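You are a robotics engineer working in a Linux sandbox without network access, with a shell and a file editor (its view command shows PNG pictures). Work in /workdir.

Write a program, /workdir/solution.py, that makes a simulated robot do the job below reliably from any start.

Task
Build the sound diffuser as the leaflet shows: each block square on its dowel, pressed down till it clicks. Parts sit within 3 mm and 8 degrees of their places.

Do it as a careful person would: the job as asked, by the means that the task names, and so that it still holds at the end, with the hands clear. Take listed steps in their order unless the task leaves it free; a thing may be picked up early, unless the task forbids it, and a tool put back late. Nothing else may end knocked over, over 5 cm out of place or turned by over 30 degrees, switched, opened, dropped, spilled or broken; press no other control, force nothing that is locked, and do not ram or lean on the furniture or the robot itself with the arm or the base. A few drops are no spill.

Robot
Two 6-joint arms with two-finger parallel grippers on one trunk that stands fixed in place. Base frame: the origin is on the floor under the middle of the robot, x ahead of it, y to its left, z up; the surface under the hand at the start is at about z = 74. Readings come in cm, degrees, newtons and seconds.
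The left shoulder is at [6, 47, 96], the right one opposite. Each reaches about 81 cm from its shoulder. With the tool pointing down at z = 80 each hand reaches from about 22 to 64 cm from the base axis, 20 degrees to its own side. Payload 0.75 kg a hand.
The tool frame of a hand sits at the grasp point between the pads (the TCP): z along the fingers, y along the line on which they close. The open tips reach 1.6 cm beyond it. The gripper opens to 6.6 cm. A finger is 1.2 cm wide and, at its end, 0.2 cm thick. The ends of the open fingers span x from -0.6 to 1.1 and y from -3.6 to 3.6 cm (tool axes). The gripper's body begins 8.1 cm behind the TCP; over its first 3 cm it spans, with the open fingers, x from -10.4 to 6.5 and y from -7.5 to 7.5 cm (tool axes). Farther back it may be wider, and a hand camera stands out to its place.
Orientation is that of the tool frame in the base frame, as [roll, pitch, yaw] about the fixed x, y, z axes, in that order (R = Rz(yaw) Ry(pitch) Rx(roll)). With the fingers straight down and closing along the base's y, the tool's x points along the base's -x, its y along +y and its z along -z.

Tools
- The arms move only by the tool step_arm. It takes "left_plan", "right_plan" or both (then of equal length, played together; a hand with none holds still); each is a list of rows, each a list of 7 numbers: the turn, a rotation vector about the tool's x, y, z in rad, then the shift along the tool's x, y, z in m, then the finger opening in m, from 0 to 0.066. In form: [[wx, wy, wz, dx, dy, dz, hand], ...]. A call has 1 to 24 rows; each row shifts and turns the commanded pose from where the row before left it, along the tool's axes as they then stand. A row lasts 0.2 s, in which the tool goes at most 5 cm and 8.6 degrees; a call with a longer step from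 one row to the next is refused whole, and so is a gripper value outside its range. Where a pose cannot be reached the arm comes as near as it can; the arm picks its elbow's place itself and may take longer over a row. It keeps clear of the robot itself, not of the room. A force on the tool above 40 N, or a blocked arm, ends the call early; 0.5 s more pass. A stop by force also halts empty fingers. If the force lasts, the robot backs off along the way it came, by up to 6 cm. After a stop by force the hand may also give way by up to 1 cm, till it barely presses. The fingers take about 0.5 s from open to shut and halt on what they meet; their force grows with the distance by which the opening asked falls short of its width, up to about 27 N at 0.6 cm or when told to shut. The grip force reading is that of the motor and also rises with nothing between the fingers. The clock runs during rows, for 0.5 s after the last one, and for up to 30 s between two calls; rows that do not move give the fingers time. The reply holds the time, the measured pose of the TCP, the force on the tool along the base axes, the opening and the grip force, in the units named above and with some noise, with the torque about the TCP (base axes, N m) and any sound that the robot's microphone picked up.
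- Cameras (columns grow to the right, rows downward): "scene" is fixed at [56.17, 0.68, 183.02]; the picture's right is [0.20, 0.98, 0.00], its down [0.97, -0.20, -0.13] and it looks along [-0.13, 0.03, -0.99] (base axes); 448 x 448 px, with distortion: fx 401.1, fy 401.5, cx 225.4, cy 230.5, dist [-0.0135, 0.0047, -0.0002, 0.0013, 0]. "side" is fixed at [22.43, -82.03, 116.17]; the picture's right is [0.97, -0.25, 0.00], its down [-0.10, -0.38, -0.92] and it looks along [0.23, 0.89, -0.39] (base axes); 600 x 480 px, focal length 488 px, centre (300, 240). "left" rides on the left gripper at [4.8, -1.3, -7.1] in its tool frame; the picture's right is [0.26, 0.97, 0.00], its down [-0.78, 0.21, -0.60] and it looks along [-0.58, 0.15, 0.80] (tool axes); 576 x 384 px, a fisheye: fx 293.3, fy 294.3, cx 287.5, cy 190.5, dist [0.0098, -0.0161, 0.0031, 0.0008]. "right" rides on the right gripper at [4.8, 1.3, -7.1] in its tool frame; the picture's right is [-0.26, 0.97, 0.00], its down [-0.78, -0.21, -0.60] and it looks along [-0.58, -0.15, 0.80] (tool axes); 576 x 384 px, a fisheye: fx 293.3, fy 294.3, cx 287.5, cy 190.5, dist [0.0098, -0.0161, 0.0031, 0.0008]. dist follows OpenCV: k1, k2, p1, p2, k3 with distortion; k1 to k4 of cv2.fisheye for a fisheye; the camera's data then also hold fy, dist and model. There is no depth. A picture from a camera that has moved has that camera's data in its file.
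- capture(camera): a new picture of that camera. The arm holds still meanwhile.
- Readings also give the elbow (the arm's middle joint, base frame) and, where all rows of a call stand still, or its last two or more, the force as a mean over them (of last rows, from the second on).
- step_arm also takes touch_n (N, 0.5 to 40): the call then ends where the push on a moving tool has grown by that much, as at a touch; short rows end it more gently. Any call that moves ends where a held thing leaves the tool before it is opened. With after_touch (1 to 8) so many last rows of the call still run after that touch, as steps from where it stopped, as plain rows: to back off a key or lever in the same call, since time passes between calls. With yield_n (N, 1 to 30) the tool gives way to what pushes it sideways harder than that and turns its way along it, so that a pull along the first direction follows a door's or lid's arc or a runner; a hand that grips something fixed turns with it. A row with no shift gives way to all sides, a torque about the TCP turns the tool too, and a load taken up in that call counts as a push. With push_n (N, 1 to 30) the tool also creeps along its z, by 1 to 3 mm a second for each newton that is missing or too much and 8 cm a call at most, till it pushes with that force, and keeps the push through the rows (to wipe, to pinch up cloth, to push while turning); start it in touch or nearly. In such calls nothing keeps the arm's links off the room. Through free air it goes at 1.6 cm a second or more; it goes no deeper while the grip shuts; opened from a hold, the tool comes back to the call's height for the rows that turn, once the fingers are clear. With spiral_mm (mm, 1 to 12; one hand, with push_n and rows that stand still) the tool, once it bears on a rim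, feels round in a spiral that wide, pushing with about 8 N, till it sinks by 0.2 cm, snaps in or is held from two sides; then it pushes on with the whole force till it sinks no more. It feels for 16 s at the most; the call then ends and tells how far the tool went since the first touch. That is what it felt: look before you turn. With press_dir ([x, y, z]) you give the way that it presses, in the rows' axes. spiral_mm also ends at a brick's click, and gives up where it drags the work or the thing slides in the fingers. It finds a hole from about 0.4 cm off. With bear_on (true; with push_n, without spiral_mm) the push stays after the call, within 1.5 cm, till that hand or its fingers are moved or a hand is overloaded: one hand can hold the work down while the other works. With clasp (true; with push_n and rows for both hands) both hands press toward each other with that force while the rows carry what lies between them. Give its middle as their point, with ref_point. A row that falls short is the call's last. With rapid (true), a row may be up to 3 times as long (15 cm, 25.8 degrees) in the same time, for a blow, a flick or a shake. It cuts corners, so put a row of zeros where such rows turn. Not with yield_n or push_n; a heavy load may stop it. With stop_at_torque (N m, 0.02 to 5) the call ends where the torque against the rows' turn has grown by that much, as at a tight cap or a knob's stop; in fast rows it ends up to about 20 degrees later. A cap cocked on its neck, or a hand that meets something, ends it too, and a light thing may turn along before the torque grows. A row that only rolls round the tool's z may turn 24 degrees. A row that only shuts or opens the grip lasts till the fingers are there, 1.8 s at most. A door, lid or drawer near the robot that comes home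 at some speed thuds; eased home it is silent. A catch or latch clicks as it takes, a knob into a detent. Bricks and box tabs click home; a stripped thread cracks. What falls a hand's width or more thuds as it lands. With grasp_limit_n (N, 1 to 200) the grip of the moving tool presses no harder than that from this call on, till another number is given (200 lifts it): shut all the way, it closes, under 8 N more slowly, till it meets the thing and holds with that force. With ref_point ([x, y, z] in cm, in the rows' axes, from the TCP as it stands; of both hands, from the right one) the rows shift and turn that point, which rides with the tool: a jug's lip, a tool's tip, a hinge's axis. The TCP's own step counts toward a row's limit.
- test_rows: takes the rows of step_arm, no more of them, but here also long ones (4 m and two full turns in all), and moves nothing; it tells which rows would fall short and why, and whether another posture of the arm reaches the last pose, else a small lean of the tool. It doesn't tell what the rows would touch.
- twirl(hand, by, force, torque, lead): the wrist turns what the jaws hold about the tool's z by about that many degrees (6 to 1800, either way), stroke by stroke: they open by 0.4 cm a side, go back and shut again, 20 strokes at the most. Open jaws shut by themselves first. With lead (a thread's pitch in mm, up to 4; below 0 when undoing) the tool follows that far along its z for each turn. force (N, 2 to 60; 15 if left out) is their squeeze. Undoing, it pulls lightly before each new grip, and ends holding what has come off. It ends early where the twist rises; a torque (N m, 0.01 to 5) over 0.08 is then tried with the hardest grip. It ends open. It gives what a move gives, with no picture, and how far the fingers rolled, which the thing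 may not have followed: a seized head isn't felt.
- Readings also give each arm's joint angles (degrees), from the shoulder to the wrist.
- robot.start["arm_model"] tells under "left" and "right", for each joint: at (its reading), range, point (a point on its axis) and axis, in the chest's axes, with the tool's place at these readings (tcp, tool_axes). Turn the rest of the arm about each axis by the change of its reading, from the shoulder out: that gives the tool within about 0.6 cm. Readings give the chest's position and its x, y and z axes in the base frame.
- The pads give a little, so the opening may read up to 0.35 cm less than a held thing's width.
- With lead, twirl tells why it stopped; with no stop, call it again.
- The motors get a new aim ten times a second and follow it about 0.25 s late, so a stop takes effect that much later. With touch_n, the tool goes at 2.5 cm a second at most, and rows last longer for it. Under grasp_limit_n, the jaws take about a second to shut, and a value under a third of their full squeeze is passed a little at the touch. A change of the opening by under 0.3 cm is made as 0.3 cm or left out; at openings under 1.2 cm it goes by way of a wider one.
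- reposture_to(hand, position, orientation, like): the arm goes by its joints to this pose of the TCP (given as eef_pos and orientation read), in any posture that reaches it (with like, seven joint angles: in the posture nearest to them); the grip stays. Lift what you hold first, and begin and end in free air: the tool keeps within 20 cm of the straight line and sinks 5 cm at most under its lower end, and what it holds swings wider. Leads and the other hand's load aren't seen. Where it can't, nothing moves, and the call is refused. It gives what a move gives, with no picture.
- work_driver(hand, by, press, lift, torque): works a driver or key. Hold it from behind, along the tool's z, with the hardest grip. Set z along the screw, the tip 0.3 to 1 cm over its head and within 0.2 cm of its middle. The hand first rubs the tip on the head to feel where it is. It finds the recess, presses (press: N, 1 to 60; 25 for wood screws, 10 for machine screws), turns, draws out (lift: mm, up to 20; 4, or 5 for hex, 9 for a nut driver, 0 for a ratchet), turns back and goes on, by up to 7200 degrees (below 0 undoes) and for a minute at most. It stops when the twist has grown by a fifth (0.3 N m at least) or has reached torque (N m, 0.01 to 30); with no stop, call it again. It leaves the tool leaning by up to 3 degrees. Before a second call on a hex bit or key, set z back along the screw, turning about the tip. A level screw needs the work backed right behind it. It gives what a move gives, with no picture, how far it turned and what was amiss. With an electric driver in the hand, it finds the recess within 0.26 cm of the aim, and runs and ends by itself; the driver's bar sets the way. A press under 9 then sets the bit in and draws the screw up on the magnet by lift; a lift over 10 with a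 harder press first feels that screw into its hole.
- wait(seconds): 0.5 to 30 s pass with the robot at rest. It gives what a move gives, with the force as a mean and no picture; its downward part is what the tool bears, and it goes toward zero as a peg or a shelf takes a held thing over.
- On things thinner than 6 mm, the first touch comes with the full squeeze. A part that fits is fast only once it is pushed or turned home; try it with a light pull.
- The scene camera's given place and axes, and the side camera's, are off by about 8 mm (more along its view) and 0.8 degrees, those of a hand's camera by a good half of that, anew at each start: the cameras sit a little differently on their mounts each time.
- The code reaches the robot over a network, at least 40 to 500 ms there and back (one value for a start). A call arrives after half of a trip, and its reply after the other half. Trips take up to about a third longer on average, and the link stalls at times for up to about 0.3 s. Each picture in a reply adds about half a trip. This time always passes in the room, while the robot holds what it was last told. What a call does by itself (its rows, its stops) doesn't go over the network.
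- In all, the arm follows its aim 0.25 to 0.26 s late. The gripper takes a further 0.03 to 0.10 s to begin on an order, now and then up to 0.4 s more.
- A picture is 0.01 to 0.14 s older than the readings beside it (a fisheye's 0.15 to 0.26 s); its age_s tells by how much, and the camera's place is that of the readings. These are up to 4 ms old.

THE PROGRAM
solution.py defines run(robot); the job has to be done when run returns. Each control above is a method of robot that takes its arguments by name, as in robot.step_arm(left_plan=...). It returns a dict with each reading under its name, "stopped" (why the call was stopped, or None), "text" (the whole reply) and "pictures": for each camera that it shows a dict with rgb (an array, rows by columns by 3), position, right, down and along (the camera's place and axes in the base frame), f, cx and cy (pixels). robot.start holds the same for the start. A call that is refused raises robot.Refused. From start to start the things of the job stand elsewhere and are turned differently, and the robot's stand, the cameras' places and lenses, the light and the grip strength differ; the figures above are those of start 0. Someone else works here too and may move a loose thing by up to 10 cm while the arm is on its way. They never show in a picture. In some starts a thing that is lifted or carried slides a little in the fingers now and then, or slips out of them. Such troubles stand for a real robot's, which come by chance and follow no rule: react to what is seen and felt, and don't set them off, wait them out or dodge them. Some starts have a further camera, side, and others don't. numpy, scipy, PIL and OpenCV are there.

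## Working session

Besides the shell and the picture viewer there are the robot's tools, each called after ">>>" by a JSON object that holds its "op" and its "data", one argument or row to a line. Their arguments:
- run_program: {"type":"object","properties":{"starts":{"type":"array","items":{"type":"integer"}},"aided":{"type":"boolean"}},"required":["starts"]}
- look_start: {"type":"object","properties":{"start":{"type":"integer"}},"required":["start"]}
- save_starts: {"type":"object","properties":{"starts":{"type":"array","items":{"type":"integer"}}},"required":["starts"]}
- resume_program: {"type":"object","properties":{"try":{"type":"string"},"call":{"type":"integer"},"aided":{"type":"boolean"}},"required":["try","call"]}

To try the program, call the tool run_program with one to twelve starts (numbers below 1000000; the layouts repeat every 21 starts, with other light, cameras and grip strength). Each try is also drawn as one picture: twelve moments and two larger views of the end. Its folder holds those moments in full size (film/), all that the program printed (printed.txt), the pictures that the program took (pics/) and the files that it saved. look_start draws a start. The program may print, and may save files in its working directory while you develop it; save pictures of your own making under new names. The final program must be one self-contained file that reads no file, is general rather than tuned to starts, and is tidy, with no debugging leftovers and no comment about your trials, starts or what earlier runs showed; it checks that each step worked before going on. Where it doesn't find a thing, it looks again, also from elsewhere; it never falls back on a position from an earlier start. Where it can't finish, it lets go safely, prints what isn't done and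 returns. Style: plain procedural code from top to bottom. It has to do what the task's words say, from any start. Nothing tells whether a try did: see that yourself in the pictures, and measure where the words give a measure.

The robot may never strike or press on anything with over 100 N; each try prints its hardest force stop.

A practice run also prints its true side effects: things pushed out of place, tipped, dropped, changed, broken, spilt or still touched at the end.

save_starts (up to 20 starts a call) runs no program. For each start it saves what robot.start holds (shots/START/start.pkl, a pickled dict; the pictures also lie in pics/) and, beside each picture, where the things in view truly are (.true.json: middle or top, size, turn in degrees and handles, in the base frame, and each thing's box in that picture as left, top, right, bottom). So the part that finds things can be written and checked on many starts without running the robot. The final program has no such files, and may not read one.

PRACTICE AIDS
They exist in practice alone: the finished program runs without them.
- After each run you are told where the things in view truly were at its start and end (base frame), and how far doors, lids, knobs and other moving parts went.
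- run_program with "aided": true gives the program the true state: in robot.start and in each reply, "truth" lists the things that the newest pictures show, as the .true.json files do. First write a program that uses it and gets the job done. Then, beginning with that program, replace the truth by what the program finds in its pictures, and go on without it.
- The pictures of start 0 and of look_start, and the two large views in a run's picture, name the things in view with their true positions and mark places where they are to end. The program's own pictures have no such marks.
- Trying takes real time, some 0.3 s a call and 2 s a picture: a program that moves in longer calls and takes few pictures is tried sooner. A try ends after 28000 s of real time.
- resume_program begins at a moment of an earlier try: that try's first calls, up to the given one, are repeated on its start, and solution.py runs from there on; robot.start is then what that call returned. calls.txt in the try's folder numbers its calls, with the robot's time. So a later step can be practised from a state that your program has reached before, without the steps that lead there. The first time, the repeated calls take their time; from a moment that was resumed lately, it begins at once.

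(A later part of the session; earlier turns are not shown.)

```bash
cd /workdir; cat src/f_find.py src/g_map.py
```

```text
# ---------------------------------------------------------------- pictures: finding things

def coarse(view, image):
    return image[::view["step"], ::view["step"]]


def index_map(view, bodies):
    """Which body the model shows at each point of the view's grid (-1: none)."""
    return trace(view, view["grid"].reshape(-1, 2), bodies)[1].reshape(view["grid"].shape[:2])


def row_sums(view, gain):
    return np.pad(np.cumsum(gain * (coarse(view, view["mask"]) == 0), 1), ((1, 1), (1, 0))).astype(np.float32)


def covered(view, sums, T, half):
    """The sum of a gain (given by its row sums) inside a box's outline, for many poses T of the box."""
    P = (CORNERS * half) @ T[:, :3, :3].transpose(0, 2, 1) + T[:, None, :3, 3]
    uv = (pixels(view, P) / view["step"] + [0.5, 1]).astype(np.float32)
    top, bottom = uv[..., 1].min(1), uv[..., 1].max(1)
    v = top[:, None] + (bottom - top)[:, None] * np.linspace(1 / 24, 23 / 24, 12, dtype=np.float32)
    first, way = uv[:, None, RIDGES[:, 0]], uv[:, None, RIDGES[:, 1]] - uv[:, None, RIDGES[:, 0]]
    share = (v[..., None] - first[..., 1]) / (way[..., 1] + 1e-6)
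    u, on = first[..., 0] + share * way[..., 0], abs(share - 0.5) <= 0.5
    left, right = np.where(on, u, 1e4).min(-1), np.where(on, u, -1e4).max(-1)
    inside = sample(sums, np.stack([right, v], -1)) - sample(sums, np.stack([left, v], -1))
    return inside.mean(1) * (bottom - top)


def on_table(tries):
    return frames(rz(tries[..., 2]), tries * [1, 1, 0])


def best_cover(parts, tries, size, poses=on_table):
    """The pose at which boxes (view, row sums, offset, half size) cover most gain, by a shrinking search."""
    rng = np.random.default_rng(0)
    for k in range(7):
        T = poses(tries)
        value = sum(covered(view, sums, T @ offset, half) for view, sums, offset, half in parts)
        elite = tries[np.argsort(-value)[:14 - 2 * k]]
        tries = np.r_[elite, (elite + rng.normal(size=(24,) + elite.shape) * size * 0.62 ** k).reshape(-1, len(size))]
    return T[value.argmax()], value.max()


def find_leaflet(views):
    """The leaflet, by the pattern of its coloured figures on white paper."""
    parts = []
    for view in views:
        coloured = (1 - coarse(view, view["kinds"])[..., 0]) * (coarse(view, view["light"]) < 0.27)
        paper = np.clip(coarse(view, view["light"]) / 0.2, -1, 1) * (1 - coloured)
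        figures, sheet = row_sums(view, 2 * coloured - 0.4 - 0.5 * paper), row_sums(view, 0.3 * paper - coloured)
        parts += [(view, figures, on_leaflet(u, v), np.array([0, w, h])) for u, v, w, h in FIGURES]
        parts.append((view, sheet, on_leaflet(0, LEAFLET_HALF[2]), LEAFLET_HALF))
    tries = np.stack(np.meshgrid(np.arange(52, 75, 2.5), np.arange(-20, 31, 2.5), [-0.15, 0, 0.15]), -1).reshape(-1, 3)
    foot = best_cover(parts, tries, np.array([1.3, 1.3, 0.07]))[0]
    return {"kind": "leaflet", "foot": foot, "T": foot @ on_leaflet(0, LEAFLET_HALF[2]), "half": LEAFLET_HALF}


def own_colour(view, kind):
    kinds = coarse(view, view["kinds"])
    return kinds[..., KINDS.index(kind)] + (0.8 * kinds[..., 2] if kind == "board" else 0)


def colour_tally(view, bodies, shown):
    """For each body, how many grid points where it should show have its colour, and how many the background's."""
    tally, kinds = np.zeros((len(bodies), 2)), coarse(view, view["kinds"])
    inner = (cv2.erode(shown.astype(np.int16), np.ones((2, 2))) == shown) & (coarse(view, view["mask"]) == 0)
    for i, body in enumerate(bodies):
        if body["kind"] in KINDS:
            here = inner & (shown == i)
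            own = own_colour(view, body["kind"])[here] > 0.25
            tally[i] = own.sum(), (~own & (kinds[here][:, :2].sum(1) > 0.5)).sum()
    return tally


def polish(view, bodies, group):
    """Fit new bodies, as one rigid group, to the picture's edges; how well they then agree with it (0 to 1)."""
    model, mine = bodies + group, list(range(len(bodies), len(bodies) + len(group)))
    lever = np.concatenate([np.zeros((6, 6))] + [carried(group[0], body) for body in group])
    edges = fit(dict(view), model, mine, lever @ on_level(0.5, 6) @ lever.T, (5, 3, 2, 2))[2][mine].sum(0)
    own, wrong = colour_tally(view, model, index_map(view, model))[mine].sum(0)
    whole = cv2.contourArea(cv2.convexHull(np.float32(pixels(view, corners(group[0])) / view["step"])))
    if own < 0.35 * whole or wrong > 0.12 * own or edges[0] < 6:
        return 0.0
    return edges[1] / edges[0]


def carried(leader, body):
    """How a nudge of the leader nudges a body that is fast on it."""
    M = np.eye(6)
    M[:3, 3:] = np.cross(np.eye(3), body["T"][:3, 3] - leader["T"][:3, 3]).T
    return M


def on_level(shift, turn):
    return spread([shift, shift, 0], [0, 0, turn])


def stray_patches(view, bodies, kind):
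    """Patches of this kind's colour over the table that no body explains (as points), and the gain for new bodies."""
    shown = index_map(view, bodies)
    alike = (kind, "leaflet", "board") if kind == "cream" else (kind, "leaflet")
    taken = np.array([body["kind"] in alike for body in bodies] + [False])[shown]
    taken = cv2.dilate(np.uint8(taken), np.ones((3, 3))) > 0
    kinds, own = coarse(view, view["kinds"]), own_colour(view, kind)
    against = kinds[..., 0] + kinds[..., 1] * (kind != "board")
    gain = np.where(taken, -0.1 - against * (shown < 0), own - against - 0.1 * (1 - own))
    eye, d = eye_of(view), rays(view["pic"], view["grid"]) @ (view["rig"] @ view["mount"])[:3, :3].T
    far = (TABLE + 2 - eye[2]) / np.minimum(d[..., 2], -1e-3)
    P = eye + d * far[..., None]
    stray = (own > 0.5) & ~taken & (coarse(view, view["mask"]) == 0) & (abs(P[..., 0] - 52) < 31) & (abs(P[..., 1]) < 66)
    count, label = cv2.connectedComponents(cv2.morphologyEx(np.uint8(stray), cv2.MORPH_OPEN, np.ones((2, 2))))
    area = np.bincount(label.ravel(), ((far * view["step"] / view["pic"]["f"]) ** 2).ravel(), count)
    least = 90 if kind == "board" else 6
    return [d[label == k] for k in np.argsort(-area) if k and area[k] > least and (label == k).sum() > 12], gain


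def seeds(view, patch, height, count=500):
    """Random places (x, y, yaw) at this height along a patch's rays."""
    rng, eye = np.random.default_rng(0), eye_of(view)
    d = patch[rng.integers(len(patch), size=count)]
    return np.c_[(eye + d * (height - eye[2]) / d[:, 2:])[:, :2], rng.uniform(-np.pi, np.pi, count)]


def find_block(view, bodies, kind):
    """A block of this kind that the bodies don't explain yet, or None."""
    patches, gain = stray_patches(view, bodies, kind)
    sums = row_sums(view, gain)
    for patch in patches[:5]:
        found = []
        for posture in ("stands", "lies"):
            block = make_block(kind, resting(kind, posture))
            T, value = best_cover([(view, sums, block["T"], block["half"])], seeds(view, patch, block["T"][2, 3]),
                                  np.array([0.6, 0.6, 0.2]))
            block["T"] = T @ block["T"]
            found.append((max(value, 0) * (1.2 if (kind, posture) == ("cream", "stands") else 1), block))
        rated = [(polish(view, bodies, [block]), value, block) for value, block in found
                 if value > 0.8 * max(found[0][0], found[1][0])]
        say('        try', kind, [(round(a, 2), round(b), c['T'][:3, 3]) for a, b, c in rated])  #dbg
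        rated = [entry for entry in rated if entry[0] > 0.5]
        if rated:
            return max(rated, key=lambda entry: (entry[0] + 0.5) * entry[1])[2]["T"]
    return None


def find_board(view, bodies, group):
    """The board's pose, or None; the group is the board and the blocks on it, as they stood last."""
    offsets = [resting("cream", "stands") @ frame(None, EZ * (BOARD_THICK - LENGTH["cream"]) / 2)]
    offsets += [offsets[0] @ inv(group[0]["T"]) @ body["T"] for body in group[1:]]
    strays = {body["kind"]: stray_patches(view, bodies, body["kind"]) for body in group}
    patches = [patch for kind in strays for patch in strays[kind][0]]
    if not patches:
        return None
    parts = [(view, row_sums(view, strays[body["kind"]][1]), offset, body["half"]) for body, offset in zip(group, offsets)]
    T = best_cover(parts, seeds(view, np.concatenate(patches), TABLE + 2, 1500), np.array([1.5, 1.5, 0.15]))[0]
    moved = [dict(body, T=T @ offset) for body, offset in zip(group, offsets)]
    return moved[0]["T"] if polish(view, bodies, moved) > 0.55 else None


def unevenness(view, bodies, T, half):
    """How much the brightness varies over a square patch, and how many pixels deep it shows; None if hidden."""
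    g = np.linspace(-half, half, 18)
    P = apply(T, np.stack(np.meshgrid(g, g, [0]), -1).reshape(-1, 3))
    uv, eye = pixels(view, P), eye_of(view)
    way = eye - T[:3, 3]
    depth = 2 * half * view["pic"]["f"] * (way @ T[:3, 2]) / (way @ way)
    if depth < 3 or not in_sight(view, uv).all():
        return None
    if (cast(eye, unit(P[::7] - eye), bodies)[0] < np.linalg.norm(P[::7] - eye, axis=1) - 0.3).any():
        return None
    light = np.log(sample(view["soft"] ** 2, uv).sum(-1)).reshape(6, 3, 6, 3).mean((1, 3)).ravel()
    plane = np.c_[np.ones(36), np.indices((6, 6)).reshape(2, -1).T]
    return (light - plane @ np.linalg.lstsq(plane, light, rcond=None)[0]).std(), depth


def end_face(block, end):
    return block["T"] @ frame(ry((1 - end) * np.pi / 2), EZ * end * block["half"][2])


def hole_evidence(view, bodies, block):
    """Above zero if the ends look as the block's frame says: the top smooth, the other end drilled."""
    evidence = 0.0
    for end in (-1, 1):
        seen = unevenness(view, bodies, end_face(block, end), 1.25)
        if seen:
            evidence -= end * np.clip(np.log(seen[0] / 0.075) / 0.35, -1, 1) * np.clip((seen[1] - 6) / 8, 0, 1)
    return evidence


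def dowel_evidence(view, bodies, board):
    """For each quarter turn of the board's frame, above zero if the plan's bare cell then looks bare."""
    bare = [(r, c) for r in range(4) for c in range(4) if not PLAN[r][c]][0]
    evidence = np.zeros(4)
    for k in range(4):
        seen = unevenness(view, bodies, board["T"] @ frame(rz(k * np.pi / 2)) @ frame(None, dowel_foot(bare) + 0.5 * EZ), 0.9)
        if seen:
            evidence[k] = np.clip(np.log(0.028 / seen[0]) / 0.5, -1, 1) * np.clip((seen[1] - 3) / 8, 0, 1)
    return evidence


# ---------------------------------------------------------------- the map: a Kalman filter over cameras, arms and things

GRID_STEP = 0.25
GRID = np.stack(np.meshgrid(np.arange(10, 92, GRID_STEP), np.arange(-76, 76, GRID_STEP), indexing="ij"), -1)


def make_world(robot):
    """A thing's state is "lost", "loose", "held" or "seated"; a lost one keeps the place where it was last."""
    arms = [take_arm(robot, hand) for hand in HANDS]
    things = [make_board(None)] + [make_block(PLAN[r][c], None) for r, c in CELLS]
    scene = {"name": "scene", "T": camera_pose(robot.start["pictures"]["scene"])}
    parts = [spread(0.9, 0.9)] + [np.diag(FLAWS ** 2)] * 2 + [np.zeros((6, 6))] * len(things)
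    parts[0][:3, :3] += 6 * np.outer(scene["T"][:3, 2], scene["T"][:3, 2])
    first = 0
    for owner, part in zip([scene] + arms + things, parts):
        owner["slot"] = slice(first, first + len(part))
        first += len(part)
    for number, thing in enumerate(things):
        thing.update(number=number, state="lost", hole=0.0, cell=None, bare=np.zeros(4))
    return {"robot": robot, "arms": arms, "scene": scene, "board": things[0], "things": things, "leaflet": None,
            "cov": block_diag(*parts), "ground": np.zeros(GRID.shape[:2]), "rng": np.random.default_rng(0)}


def known(world):
    return [thing for thing in world["things"] if thing["state"] in ("loose", "seated")]


def on_board(world):
    return [world["board"]] + [thing for thing in world["things"] if thing["cell"]]


def put(world, thing, T, cov):
    """Enter a thing at a new place, about which nothing else tells."""
    thing["T"], thing["state"] = T, "seated" if thing["cell"] else "loose"
    world["cov"][thing["slot"]] = world["cov"][:, thing["slot"]] = 0
    world["cov"][thing["slot"], thing["slot"]] = cov


def stir(world, group, cov):
    """Allow for these things having moved as one."""
    lever = np.zeros((len(world["cov"]), 6))
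    for thing in group:
        lever[thing["slot"]] = carried(group[0], thing)
    world["cov"] += lever @ cov @ lever.T


def put_on_board(world, block, cell, T):
    board, cov = world["board"], world["cov"]
    block["cell"] = cell
    put(world, block, T, 0)
    cov[block["slot"]] = carried(board, block) @ cov[board["slot"]]
    cov[:, block["slot"]] = cov[:, board["slot"]] @ carried(board, block).T
    cov[block["slot"], block["slot"]] += on_level(0.05, 2)


def age_arm(world, arm):
    """Forget the part of the arm's error that held only near its earlier posture."""
    keep, rest = np.exp(-arm["way"] / (25 * RAD) - 0.03), slice(arm["slot"].stop - 6, arm["slot"].stop)
    world["cov"][rest] *= keep
    world["cov"][:, rest] *= keep
    world["cov"][rest, rest] += (1 - keep ** 2) * np.diag(FLAWS[30:] ** 2)
    world["cov"][arm["slot"], arm["slot"]] += np.diag(FLAWS ** 2) * 1e-4 * min(arm["way"], 1)
    arm["flaws"], arm["way"] = np.r_[arm["flaws"][:30], keep * arm["flaws"][30:]], 0.0


def arm_hulls(arm, q):
    """Groups of points whose hulls cover the arm."""
    elbow, wrist, T = links(arm, q + joint_error(arm, q, arm["flaws"]))
    return [np.r_[a + 4.5 * CORNERS, b + 4.5 * CORNERS] for a, b in ((arm["shoulder"], elbow), (elbow, wrist))] \
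        + [apply(T, hand_points(WIDE_OPEN))]


def open_view(world, source, pic):
    """The view of a picture as the map expects it, and how its rig's pose depends on the filter's state."""
    if source["name"] == "scene":
        source["grey"] = table_tone(pic, source["T"])
        view = make_view(pic, source["T"], np.eye(4), source["grey"])
        for arm in world["arms"]:
            for hull in arm_hulls(arm, arm["q"]):
                hide(view, hull, 7)
        return view, np.eye(6)
    note_pose(source, camera_pose(pic) @ inv(source["nominal_mount"]))
    age_arm(world, source)
    rig = true_pose(source)
    source["grey"] = table_tone(pic, rig @ source["mount"])
    slope = [gap(rig, true_pose(source, None, source["flaws"] + d)) / 1e-5 for d in 1e-5 * np.eye(len(FLAWS))]
    return make_view(pic, rig, source["mount"], source["grey"], source["width"]), np.array(slope).T


def scenery(world):
    return [world["leaflet"]] if world["leaflet"] else []


def match(world, source, view, slope, start):
    """Fit the known things and the rig to a view without changing the map."""
    things = known(world)
    A = np.zeros((6 + 6 * len(things), len(world["cov"])))
    A[:6, source["slot"]] = slope
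    for k, thing in enumerate(things):
        A[6 + 6 * k:12 + 6 * k, thing["slot"]] = np.eye(6)
    prior = A @ world["cov"] @ A.T + block_diag(spread(0.01, 0.03), *[spread(0.015, 0.1)] * len(things))
    view, model = dict(view), [dict(thing) for thing in things] + scenery(world)
    if not things:
        return {"view": view, "model": model, "wrong": [], "right": [], "vague": []}
    if start is None and np.trace(prior[:3, :3]) + 600 * np.trace(prior[3:6, 3:6]) > 0.4 and source["name"] != "scene":
        start = rough_rig(view, model, 1.5 * prior[:6, :6])
    reaches = (4, 3, 2, 2) if source["name"] == "scene" else (12, 8, 5, 3, 2, 2)
    pull, told, edges = fit(view, model, list(range(len(things))), prior, reaches, start)
    own, other = colour_tally(view, model, index_map(view, model)).T
    wrong = (other > 0.25 * own + 15) | (edges[:, 1] < 0.4 * edges[:, 0] - 3)
    right = ~wrong & (own > 12) & (edges[:, 1] > 0.5 * edges[:, 0] + 1)
    view['tally'] = (things, edges, own, other)  #dbg
    vague = ~wrong & (edges[:, 1] < 0.75 * edges[:, 0] - 2)
    result = {"view": view, "model": model, "A": A, "prior": prior, "pull": pull, "told": told}
    for name, verdict in (("wrong", wrong), ("right", right), ("vague", vague)):
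        result[name] = [thing["number"] for thing, holds in zip(things, verdict) if holds]
    return result


def commit(world, result):
    gain, told = world["cov"] @ result["A"].T, result["told"]
    change = gain @ result["pull"]
    cov = world["cov"] - gain @ np.linalg.solve(np.eye(len(told)) + told @ result["prior"], told) @ gain.T
    world["cov"] = (cov + cov.T) / 2
    for arm in world["arms"]:
        arm["flaws"] = arm["flaws"] + change[arm["slot"]]
    for thing in [world["scene"]] + world["things"]:
        if thing["T"] is not None:
            thing["T"] = nudged(thing["T"], change[thing["slot"]])


def find_lost(world, view, model):
    """Enter those lost things that the view shows; tells whether there were any."""
    model, board, any_found = list(model), world["board"], False
    if board["state"] == "lost":
        group = on_board(world)
        T = find_board(view, model, group)
        if T is not None:
            offsets = [np.eye(4)] + [inv(board["T"]) @ block["T"] for block in group[1:]]
            board["bare"] = board["bare"] * (len(group) > 1)
            for thing, offset in zip(group, offsets):
                put(world, thing, T @ offset, on_level(0.05, 2))
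            stir(world, group, on_level(2.5, 6))
            model, any_found = model + [dict(thing) for thing in group], True
    for kind in LENGTH:
        while True:
            lost = [t for t in world["things"] if t["kind"] == kind and t["state"] == "lost" and not t["cell"]]
            T = find_block(view, model, kind) if lost else None
            if T is None:
                break
            block = min(lost, key=lambda t: 30 if t["T"] is None else np.linalg.norm(t["T"][:3, 3] - T[:3, 3]))
            block["hole"], any_found = 0.0, True
            put(world, block, T, on_level(2.5, 10))
            model.append(dict(block))
    return any_found


def read_details(world, source, result):
    """Gather what a fitted view tells about holes, the board's bare cell and free ground."""
    view, model, board = result["view"], result["model"], world["board"]
    for thing, fitted in zip(known(world), model):
        if thing["number"] not in result["right"] or thing["cell"]:
            continue
        if thing is board:
            board["bare"] = board["bare"] + dowel_evidence(view, model, fitted) * (len(on_board(world)) == 1)
            turns = int(board["bare"].argmax())
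            board["T"], board["bare"] = board["T"] @ frame(rz(turns * np.pi / 2)), np.roll(board["bare"], -turns)
        elif source["name"] != "scene":
            thing["hole"] = min(thing["hole"] + hole_evidence(view, model, fitted), 2.5)
            if thing["hole"] < 0:
                thing["T"], thing["hole"] = thing["T"] @ frame(ry(np.pi)), -thing["hole"]
    uv = pixels(view, np.dstack([GRID, np.full(GRID.shape[:2], TABLE)])[::2, ::2])
    plain = (view["kinds"][..., 0] > 0.5) & (abs(view["light"] + 0.15) < 0.5)
    hidden = cv2.dilate(np.uint8(index_map(view, model) >= 0), np.ones((5, 5)))
    near = np.linalg.norm(GRID[::2, ::2] - eye_of(view)[:2], axis=-1) < 1.6 * (eye_of(view)[2] - TABLE)
    seen = in_sight(view, uv) & near & (sample(hidden, uv / view["step"]) == 0)
    vote = (seen * (2 * sample(np.float32(plain), uv) - 1.1)).repeat(2, 0).repeat(2, 1)
    world["ground"] = np.clip(world["ground"] + vote, -3, 3)
    for thing in known(world):
        cv2.fillConvexPoly(world["ground"], footprint(thing, 2.5), 3)


def footprint(body, margin):
    """The grid cells round a body as seen from above."""
    P = corners(dict(body, half=body["half"] + margin))
    return cv2.convexHull(np.int32(((P[:, :2] - GRID[0, 0]) / GRID_STEP).round()[:, ::-1]))


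def fit_held(world, arm, view):
    """Find how the held block sits in the fingers, and mask it; tells whether it is there."""
    block, rig = arm["held"], view["rig"]
    hold = block["hold"]
    across = hold[:3, np.abs(hold[1, :3]).argmax()]
    hold = frame(rot(np.cross(across * np.sign(across[1]), EY)) @ hold[:3, :3], hold[:3, 3] * [1, 0, 1])
    axes = block_diag(rig[:3, :3], rig[:3, :3])
    prior = block_diag(np.zeros((6, 6)), axes @ spread([0.25, 0.04, 0.25], [0.6, 3, 0.6]) @ axes.T)
    for attempt in range(2):
        model = [dict(thing) for thing in known(world)] + [dict(block, T=rig @ hold)]
        edges = fit(view, model, [len(model) - 1], prior, (14, 10, 7, 4, 3, 2, 2))[2][-1]
        own, other = colour_tally(view, model[-1:], index_map(view, model[-1:]))[0]
        good = edges[1] > 0.55 * edges[0] and other < 0.1 * own
        view['held'] = (edges, own, other, view.get('edges'))  #dbg
        if good or attempt:
            break
        sums = row_sums(view, 2 * own_colour(view, block["kind"]) - 1)
        tries = world["rng"].normal(size=(800, 3)) * [0.8, 0.8, 0.3]
        pivot = rig @ frame(None, PAD)
        T = best_cover([(view, sums, frame(None, -PAD) @ hold, block["half"])], tries, np.array([0.3, 0.3, 0.1]),
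                       lambda t: pivot @ frames(ry(t[:, 2]), t[:, [0, 2, 1]] * [1, 0, 1]))[0]
        hold = inv(rig) @ T @ frame(None, -PAD) @ hold
    if good:
        block["hold"] = inv(rig) @ model[-1]["T"]
    hide(view, outline(dict(block, T=rig @ block["hold"])), 4)
    return good


def digest(world, source, pic):
    """Correct the map by a picture; things that are not where it has them are sought anew."""
    view, slope = open_view(world, source, pic)
    if world["leaflet"] is None:
        world["leaflet"] = find_leaflet([view])
    if source.get("held"):
        source["held"]["seen"] = fit_held(world, source, view)
    for thing in known(world):
        stir(world, on_board(world) if thing is world["board"] else [thing], on_level(0.015, 0.08))
    result = match(world, source, view, slope, None)
    group = {thing["number"] for thing in on_board(world)}
    if len(set(result["wrong"]) - group) > max(2, len(result["right"])) and source["name"] != "scene":
        say('      RIG DOUBT', len(result['wrong']), len(result['right']))  #dbg
        world["cov"][source["slot"], source["slot"]] += 0.3 * np.diag(FLAWS ** 2)
        result = match(world, source, view, slope, None)
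    gone, vague = set(result["wrong"]) - group, set(result["vague"]) - group
    if len(group & set(result["wrong"])) > len(group & set(result["right"])):
        gone |= group
    if result['wrong']: say('      WRONG', [(t['kind'], t['cell'], t['T'][:3, 3], e, o, x) for t, e, o, x in zip(*result['view']['tally']) if t['number'] in result['wrong']])  #dbg
    for number in gone:
        world["things"][number]["state"] = "lost"
    for number in vague:
        stir(world, [world["things"][number]], on_level(0.4, 8))
    if gone or vague:
        result = match(world, source, view, slope, None)
    if find_lost(world, result["view"], result["model"]):
        result = match(world, source, view, slope, result["view"]["rig"])
    if "pull" in result:
        commit(world, result)
    read_details(world, source, result)
    report(world, source, result)  #dbg
    return result


def look(world, source):
    reply = world["robot"].capture(camera=source["name"])
    DBG['truth'] = reply.get('truth')  #dbg
    return digest(world, source, reply["pictures"][source["name"]])
```

```bash
cd /workdir; cat src/h_plan.py; cat dbg.py build.py
```

```text
# ---------------------------------------------------------------- planning: obstacles, ways, grips

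OPEN, SHUT = 5.6, 2.6
CLUTTER_HEIGHT, PLATFORM = 6.5, (19.0, 83.5)
LEANS = [s * a for a in (0, 12, 24, 35, 45, 55, 65, 77, 90, 115, 130, 145, 180) for s in (1, -1)][1:-1]
QUARTERS = frames(rz(np.arange(4) * np.pi / 2), np.zeros(3))


def heights(world, margin, without=None):
    """The top of the obstacles over each grid cell; they are grown by the margin, loose ones by more."""
    X, Y = np.moveaxis((GRID - world["leaflet"]["foot"][:2, 3]) @ world["leaflet"]["foot"][:2, :2], -1, 0)
    beside = abs(Y) - LEAFLET_HALF[1]
    clutter = np.uint8((world["ground"] <= 0) & (GRID[..., 0] > 30) & ((X < -3) | (beside > 3)))
    clutter = cv2.morphologyEx(clutter, cv2.MORPH_OPEN, np.ones((5, 5)))
    clutter = cv2.dilate(clutter, np.ones((2 * int(margin / GRID_STEP) + 3,) * 2))
    H = np.where(GRID[..., 0] < PLATFORM[0] + margin, PLATFORM[1], TABLE + CLUTTER_HEIGHT * clutter)
    sheet = np.clip((X + margin + 0.8) / np.tan(LEAFLET_LEAN), 0, 2 * LEAFLET_HALF[2] * np.cos(LEAFLET_LEAN) + 1)
    H = np.maximum(H, TABLE + sheet * (beside < margin + 0.8))
    H[GRID[..., 0] > world["leaflet"]["foot"][0, 3] + 18 - margin] = 200
    boxes = [(t, margin + (0 if t["cell"] or t is world["board"] else 0.35)) for t in world["things"]
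             if t["T"] is not None and t["state"] != "held" and t is not without]
    if world["board"]["T"] is not None:
        half = np.array([DOWEL_RADIUS, DOWEL_RADIUS, DOWEL_HEIGHT])
        boxes += [({"T": world["board"]["T"] @ frame(None, dowel_foot(c)), "half": half}, margin + 0.1) for c in CELLS]
    for box, grown in boxes:
        H = np.maximum(H, cv2.fillConvexPoly(np.zeros(H.shape), footprint(box, grown), corners(box)[:, 2].max()))
    return H.astype(np.float32)


def clearances(maps, T, points):
    """For each map of heights and tool pose, how far the lowest of the tool's points is above it."""
    T, points = T.astype(np.float32), points.astype(np.float32)
    P = T[..., :3, :3] @ points.T + T[..., :3, 3:]
    i, j = (np.clip(((P[..., k, :] - np.float32(GRID[0, 0, k])) / GRID_STEP + 0.5).astype(np.int32), 0, GRID.shape[k] - 1)
            for k in (0, 1))
    height = P[..., 2, :] - np.float32(0.6) * (points[:, 2] < -6)
    return [(height - H[i, j]).min(-1) for H in maps]


def carried_points(arm):
    points = hand_points(max(arm["opening"], arm["width"]))
    return np.r_[points, outline(dict(arm["held"], T=arm["held"]["hold"]))] if arm["held"] else points


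def raised(T, height):
    return frames(T[..., :3, :3], T[..., :3, 3] + np.asarray(height)[..., None] * EZ)


def other_arm(world, arm):
    return world["arms"][1 - HANDS.index(arm["name"])]


def travel(world, arm, T, rest=1):
    """Take the tool to the true pose T by the shortest way that stays well above everything."""
    rng, here, goal = world["rng"], true_pose(arm), joints_for(arm, T)
    maps, points = [heights(world, 0.1), heights(world, 2.2)], carried_points(arm)
    base, tool = mounts(arm, arm["flaws"])
    error = joint_error(arm, (arm["q"] + goal) / 2, arm["flaws"])
    other = links(other_arm(world, arm), other_arm(world, arm)["q"])
    other = np.array([other[1], other[2][:3, 3] - 8 * other[2][:3, 2]])
    share = np.linspace(0, 1, 10)[1:, None]
    tries = np.c_[rng.uniform(0, 14, (60, 2)), rng.normal(size=(60, 6)) * 0.06 - np.outer(rng.uniform(0, 0.25, 60), np.eye(6)[1])]
    tries[0] = 0
    for k in range(8):
        first, last = joints_for(arm, raised(here, tries[:, 0]), arm["q"]), joints_for(arm, raised(T, tries[:, 1]), goal)
        ways = np.stack(np.broadcast_arrays(arm["q"], first, (first + last) / 2 + tries[:, 2:], last, goal), 1)
        q = (ways[:, :-1, None] * (1 - share) + ways[:, 1:, None] * share).reshape(len(ways), -1, 6)
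        drift = np.linspace(1, 0, q.shape[1])[:, None] * (joint_error(arm, arm["q"], arm["flaws"]) - error) \
            + np.linspace(0, 1, q.shape[1])[:, None] * (joint_error(arm, goal, arm["flaws"]) - error)
        poses = base @ forward(arm, q + error + drift) @ tool
        tight, wide = clearances(maps, poses, points)
        steps = np.linalg.norm(np.diff(poses[..., :3, 3], axis=1), axis=-1) + 8 * np.abs(np.diff(q, axis=1)).max(-1)
        body = poses[..., :3, 3] - 10 * poses[..., :3, 2]
        apart = np.linalg.norm(body[..., None, :] - other, axis=-1).min(-1)
        fault = np.maximum(-tight, 0).max(1) + np.maximum(min(0, room(arm, ways[0, ::4]).min()) - room(arm, q) - 1, 0).max(1) \
            + np.maximum(min(22, apart[0, 0] - 1) - apart, 0).max(1)
        risk = (np.clip(2 - wide[:, 1:], 0, 4) * steps).sum(1)
        order = np.argsort(steps.sum(1) + 2 * risk + 300 * np.minimum(fault, 0.2) + 20 * fault)
        if k >= 2 and fault[order[0]] == 0:
            break
        tries = np.r_[tries[order[:4]], np.repeat(tries[order[:4]], 12, 0)
                      + rng.normal(size=(48, 8)) * np.r_[2.5, 2.5, np.full(6, 0.05 if fault[order[0]] == 0 else 0.15)]]
        tries[:, :2] = tries[:, :2].clip(0, 22)
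    say('      travel', arm['name'], T[:3, 3], 'k', k, 'len %.0f risk %.1f fault %.2f' % (steps[order[0]].sum(), risk[order[0]], fault[order[0]]), 'goal', goal / RAD)  #dbg
    if fault[order[0]] > 0.25:
        raise Setback("no free way for the %s arm" % arm["name"])
    follow(arm, paced(arm, ways[order[0]], 3.0), rest)


def pose_costs(world, arm, T, maps, lift, leeway=0.0, opening=OPEN):
    """How awkward each tool pose is; infinite if it or the way up from it is blocked or out of reach."""
    cost, tilt = np.full(T.shape[:-2], np.inf), np.arccos(np.clip(-T[..., 2, 2], -1, 1)) / RAD
    wrist = T[..., :3, 3] - arm["hand"] * T[..., :3, 2] - arm["shoulder"]
    near = (tilt < 66 + 8 * leeway) & (np.linalg.norm(wrist, axis=-1) < arm["upper"] + arm["fore"] + 2) \
        & (np.hypot(wrist[..., 0], wrist[..., 1]) > 24)
    U = T[near]
    q = joints_for(arm, np.stack([U, raised(U, np.full(len(U), lift))]), np.array([0.6, 0.6, 1.3, 0, 1, 0]))
    spare = np.where(abs(q[0] - q[1]).max(-1) < 35 * RAD, room(arm, q).min(0), -99) + 3 * leeway
    tight, roomy = clearances(maps, U[spare > 0], hand_points(opening))
    value = np.where(spare > 0, 0.6 * (tilt[near] / 45) ** 3 + 1.5 * np.clip(1 - spare / 10, 0, 1) ** 2, np.inf)
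    value[spare > 0] += np.where(tight > 0.3 - 0.25 * leeway, 1.5 * (roomy < 0.2), np.inf)
    cost[near] = value
    return cost


def grips_for(kind):
    """Tool frames in a block's frame, each in four quarter turns, and how much each grip is disliked."""
    places = sorted({max(LENGTH[kind] / 2 - depth, 0) for depth in (1.05, 2.2, 9)})
    lean, place = np.array([(a, p) for a in LEANS for p in places if abs(a) <= 90 or p == 0]).T
    grips = pointing(place[:, None, None] * EZ, np.arange(4) * np.pi / 2, lean[:, None] * RAD) @ frame(None, -PAD)
    return grips, 0.012 * place * LENGTH[kind]


def free_spots(world, H, radius):
    room_round = cv2.distanceTransform(np.uint8((H < TABLE + 0.1) & (world["ground"] > 0)), cv2.DIST_L2, 5) * GRID_STEP
    usable = (room_round > radius + 1.2) & (abs(GRID[..., 0] - 46) < 15) & (abs(GRID[..., 1]) < 42)
    spots, worth = GRID[::4, ::4][usable[::4, ::4]], np.minimum(room_round[::4, ::4][usable[::4, ::4]] - radius, 5)
    chosen = []
    for k in np.argsort(-worth + 0.05 * abs(spots[:, 1]) + world["rng"].uniform(0, 1.5, len(spots))):
        if len(chosen) < 22 and all(np.hypot(*(spots[k] - spot)) > 6.5 for spot in chosen):
            chosen.append(spots[k])
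    return chosen


def neighbours(world, cell):
    """The seated blocks round a cell: the step to each (along the board's x and y) and its length."""
    return [((cell[0] - t["cell"][0], cell[1] - t["cell"][1]), LENGTH[t["kind"]]) for t in on_board(world)[1:]
            if max(abs(cell[0] - t["cell"][0]), abs(cell[1] - t["cell"][1])) == 1]


def entry_height(world, cell):
    return max([DOWEL_HEIGHT] + [length for _, length in neighbours(world, cell)]) + 1.2


def station_costs(world, arm, cell, stations, grips, maps, leeway):
    """Costs of the grips (in four quarter turns) at the cell's seat, which is the first station, and at the others."""
    T = stations[:, None, None] @ grips
    seat = pose_costs(world, arm, T[:1], maps, entry_height(world, cell) + 0.5, leeway)
    camera_up = np.clip(T[:1, ..., 2, 0], 0, 1)
    return np.r_[2 * seat + 1.5 * camera_up, pose_costs(world, arm, T[1:], maps, 4.5, leeway)]


def make_plan(world, cell, leeway=0.0):
    """Stations for the cell's block (its seat and places on the table for gripping it anew), and the cost of
    the rest of the job from each station and from each grip of each arm."""
    kind = PLAN[cell[0]][cell[1]]
    maps, (grips, dislike) = [heights(world, 0.15), heights(world, 1.0)], grips_for(kind)
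    stations = [seat_pose(world["board"], cell)]
    for posture, yaws, radius in (("stands", 3, SIDE / np.sqrt(2)), ("lies", 12, np.hypot(SIDE, LENGTH[kind]) / 2)):
        stations += [frame(rz(np.pi / 6 * k + start), np.r_[spot, 0]) @ resting(kind, posture)
                     for spot in free_spots(world, maps[0], radius) for start in [world["rng"].uniform(0, 1)] for k in range(yaws)]
    stations = np.array(stations)
    cost = np.stack([station_costs(world, arm, cell, stations, grips, maps, leeway).min(-1) for arm in world["arms"]], 1)
    value = np.r_[0, np.full(len(stations) - 1, np.inf)]
    for _ in range(4):
        onward = (cost + value[:, None, None]).min(0) + dislike
        value[1:] = 4 + (cost[1:] + onward).min((1, 2))
    return {"stations": stations, "value": value, "onward": onward, "grips": grips, "maps": maps}


def choose_grip(world, plan, block, leeway):
    """The cheapest way to take a block: its cost, the arm and the grip."""
    maps = [heights(world, 0.15, block), heights(world, 1.0, block)]
    cost = np.array([pose_costs(world, arm, block["T"] @ plan["grips"], maps, 4.5, leeway, OPEN - 0.7 * leeway)
                     for arm in world["arms"]]) + plan["onward"][..., None]
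    hand, grip, turn = np.unravel_index(cost.argmin(), cost.shape)
    return cost.min(), world["arms"][hand], plan["grips"][grip, turn]


def choose_station(world, arm, cell):
    """Where the held block goes next: its pose there, and whether that is its seat."""
    for leeway in (0.0, 1.0):
        plan = make_plan(world, cell, leeway)
        grips = (QUARTERS @ inv(arm["held"]["hold"]))[None]
        cost = station_costs(world, arm, cell, plan["stations"], grips, plan["maps"], leeway + 0.6)[:, 0]
        cost += np.minimum(plan["value"], 50)[:, None]
        station, turn = np.unravel_index(cost.argmin(), cost.shape)
        say('    station', station, plan['stations'][station][:3, 3], 'cost %.1f' % cost.min(), 'seat', cost[0])  #dbg
        if cost.min() < 50 or leeway and np.isfinite(cost.min()):
            return plan["stations"][station] @ QUARTERS[turn], station == 0
    raise Setback("no place for the held block")


def choose_viewpoint(world, points, normals):
    """The arm and tool pose from which the camera sees most of these points, each from the side of its normal."""
    rng, best = world["rng"], (0.0, None, None)
    maps, bodies = [heights(world, 2.2)], known(world) + scenery(world)
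    for arm in world["arms"]:
        aim = rng.integers(len(points), size=1500)
        p = points[aim] + rng.normal(size=(1500, 3)) * [9, 9, 0] + 7 * normals[aim] * [1, 1, 0]
        p[:, 2] = rng.uniform(TABLE + 8, TABLE + 22, 1500)
        outward = np.arctan2(*(p - arm["shoulder"]).T[1::-1])
        T = pointing(p, outward + rng.normal(size=1500) * 0.8, rng.uniform(0, 0.9, 1500), rng.uniform(-np.pi, np.pi, 1500))
        T = T[(room(arm, joints_for(arm, T, arm["q"])) > 6) & (clearances(maps, T, hand_points(WIDE_OPEN))[0] > 2.5)
              & (p[:, 0] > 24)]
        cams = T @ arm["mount"]
        way = cams[:, None, :3, 3] - points
        pic = world["robot"].start["pictures"][arm["name"]]
        mask = cv2.dilate(finger_mask(pic, arm["mount"], max(arm["width"], OPEN)), np.ones((51, 51)))
        worth = in_sight({"mask": mask}, project(pic, -way @ cams[:, :3, :3]), 35) \
            * np.clip(30 * (way * normals).sum(-1) / (way ** 2).sum(-1) - 0.25, 0, 1)
        for k in np.argsort(-worth.sum(1))[:25]:
            eye = cams[k, :3, 3]
            free = cast(eye, unit(points - eye), bodies)[0] > np.linalg.norm(way[k], axis=1) - 0.3
            score = (worth[k] * free).sum() * (1 if arm is world.get("busy") else 0.8)
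            if score > best[0]:
                best = (score, arm, T[k])
    if best[1] is None:
        raise Setback("no place to look from")
    return best[1:]
import pickle, time, os
np.set_printoptions(precision=2,suppress=True,linewidth=250,legacy='1.25')
DBG={'out':None,'log':[],'t0':time.time(),'n':0}
def say(*a):
    if DBG['out'] is None: DBG['out']=open('out.txt','w')
    print(' '.join(str(x) for x in a).replace('array',''),file=DBG['out']);DBG['out'].flush()
def dump(**k):
    with open('log.pkl','ab') as f: pickle.dump(k,f)
def deg(g): return np.r_[g[:3]*10,g[3:]/RAD].round(1)
def report(world,source,result):
    view=result['view'];n=DBG['n'];DBG['n']+=1;s=1.5
    im=cv2.resize(view['pic']['rgb'][...,::-1],None,fx=s,fy=s,interpolation=cv2.INTER_CUBIC)
    for k in cv2.findContours(view['mask'],cv2.RETR_LIST,cv2.CHAIN_APPROX_NONE)[0]: cv2.polylines(im,[np.int32((k+.5)*s)],True,(255,120,0),1)
    for e,col in ((view.get('edges'),(0,255,0)),(view.get('held',[None]*4)[3],(255,255,0))):
        if e:
            for uv,g,ok in zip(*e): cv2.circle(im,tuple(np.int32(((uv+.5)*s-.5)*16)),18,col if ok else (0,0,255),-1,cv2.LINE_AA,4)
    cv2.putText(im,str(n),(5,20),0,.7,(255,255,255),2);cv2.imwrite('k%03d.jpg'%n,im,[1,85])
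    t=view.get('tally');msg=''
    if t: msg='sup %d/%d'%(t[1][:,1].sum(),t[1][:,0].sum())
    say('      [%d] %s known %d right %d vague %s wrong %s %s'%(n,source['name'],len(known(world)),len(result['right']),result['vague'],result['wrong'],msg))
    cp=lambda d:{k:v for k,v in d.items() if k!='robot'}
    dump(what='look',n=n,source=source['name'],rig=view['rig'],mount=view['mount'],truth=DBG.get('truth'),things=[cp(t) for t in world['things']],arm=cp(source),leaflet=world['leaflet'])
import sys,glob
args=sys.argv[1:];final='--final' in args
text=''.join(open(f).read() for f in sorted(glob.glob('/workdir/src/*.py')))
if final: text=''.join(l for l in text.splitlines(True) if not l.rstrip().endswith('#dbg'))
else: text+='\n\n'+open('/workdir/dbg.py').read()
for f in args:
    if not f.startswith('--'): text+='\n\n'+open(f).read()
open('/workdir/solution.py','w').write(text)
compile(text,'solution.py','exec')
```

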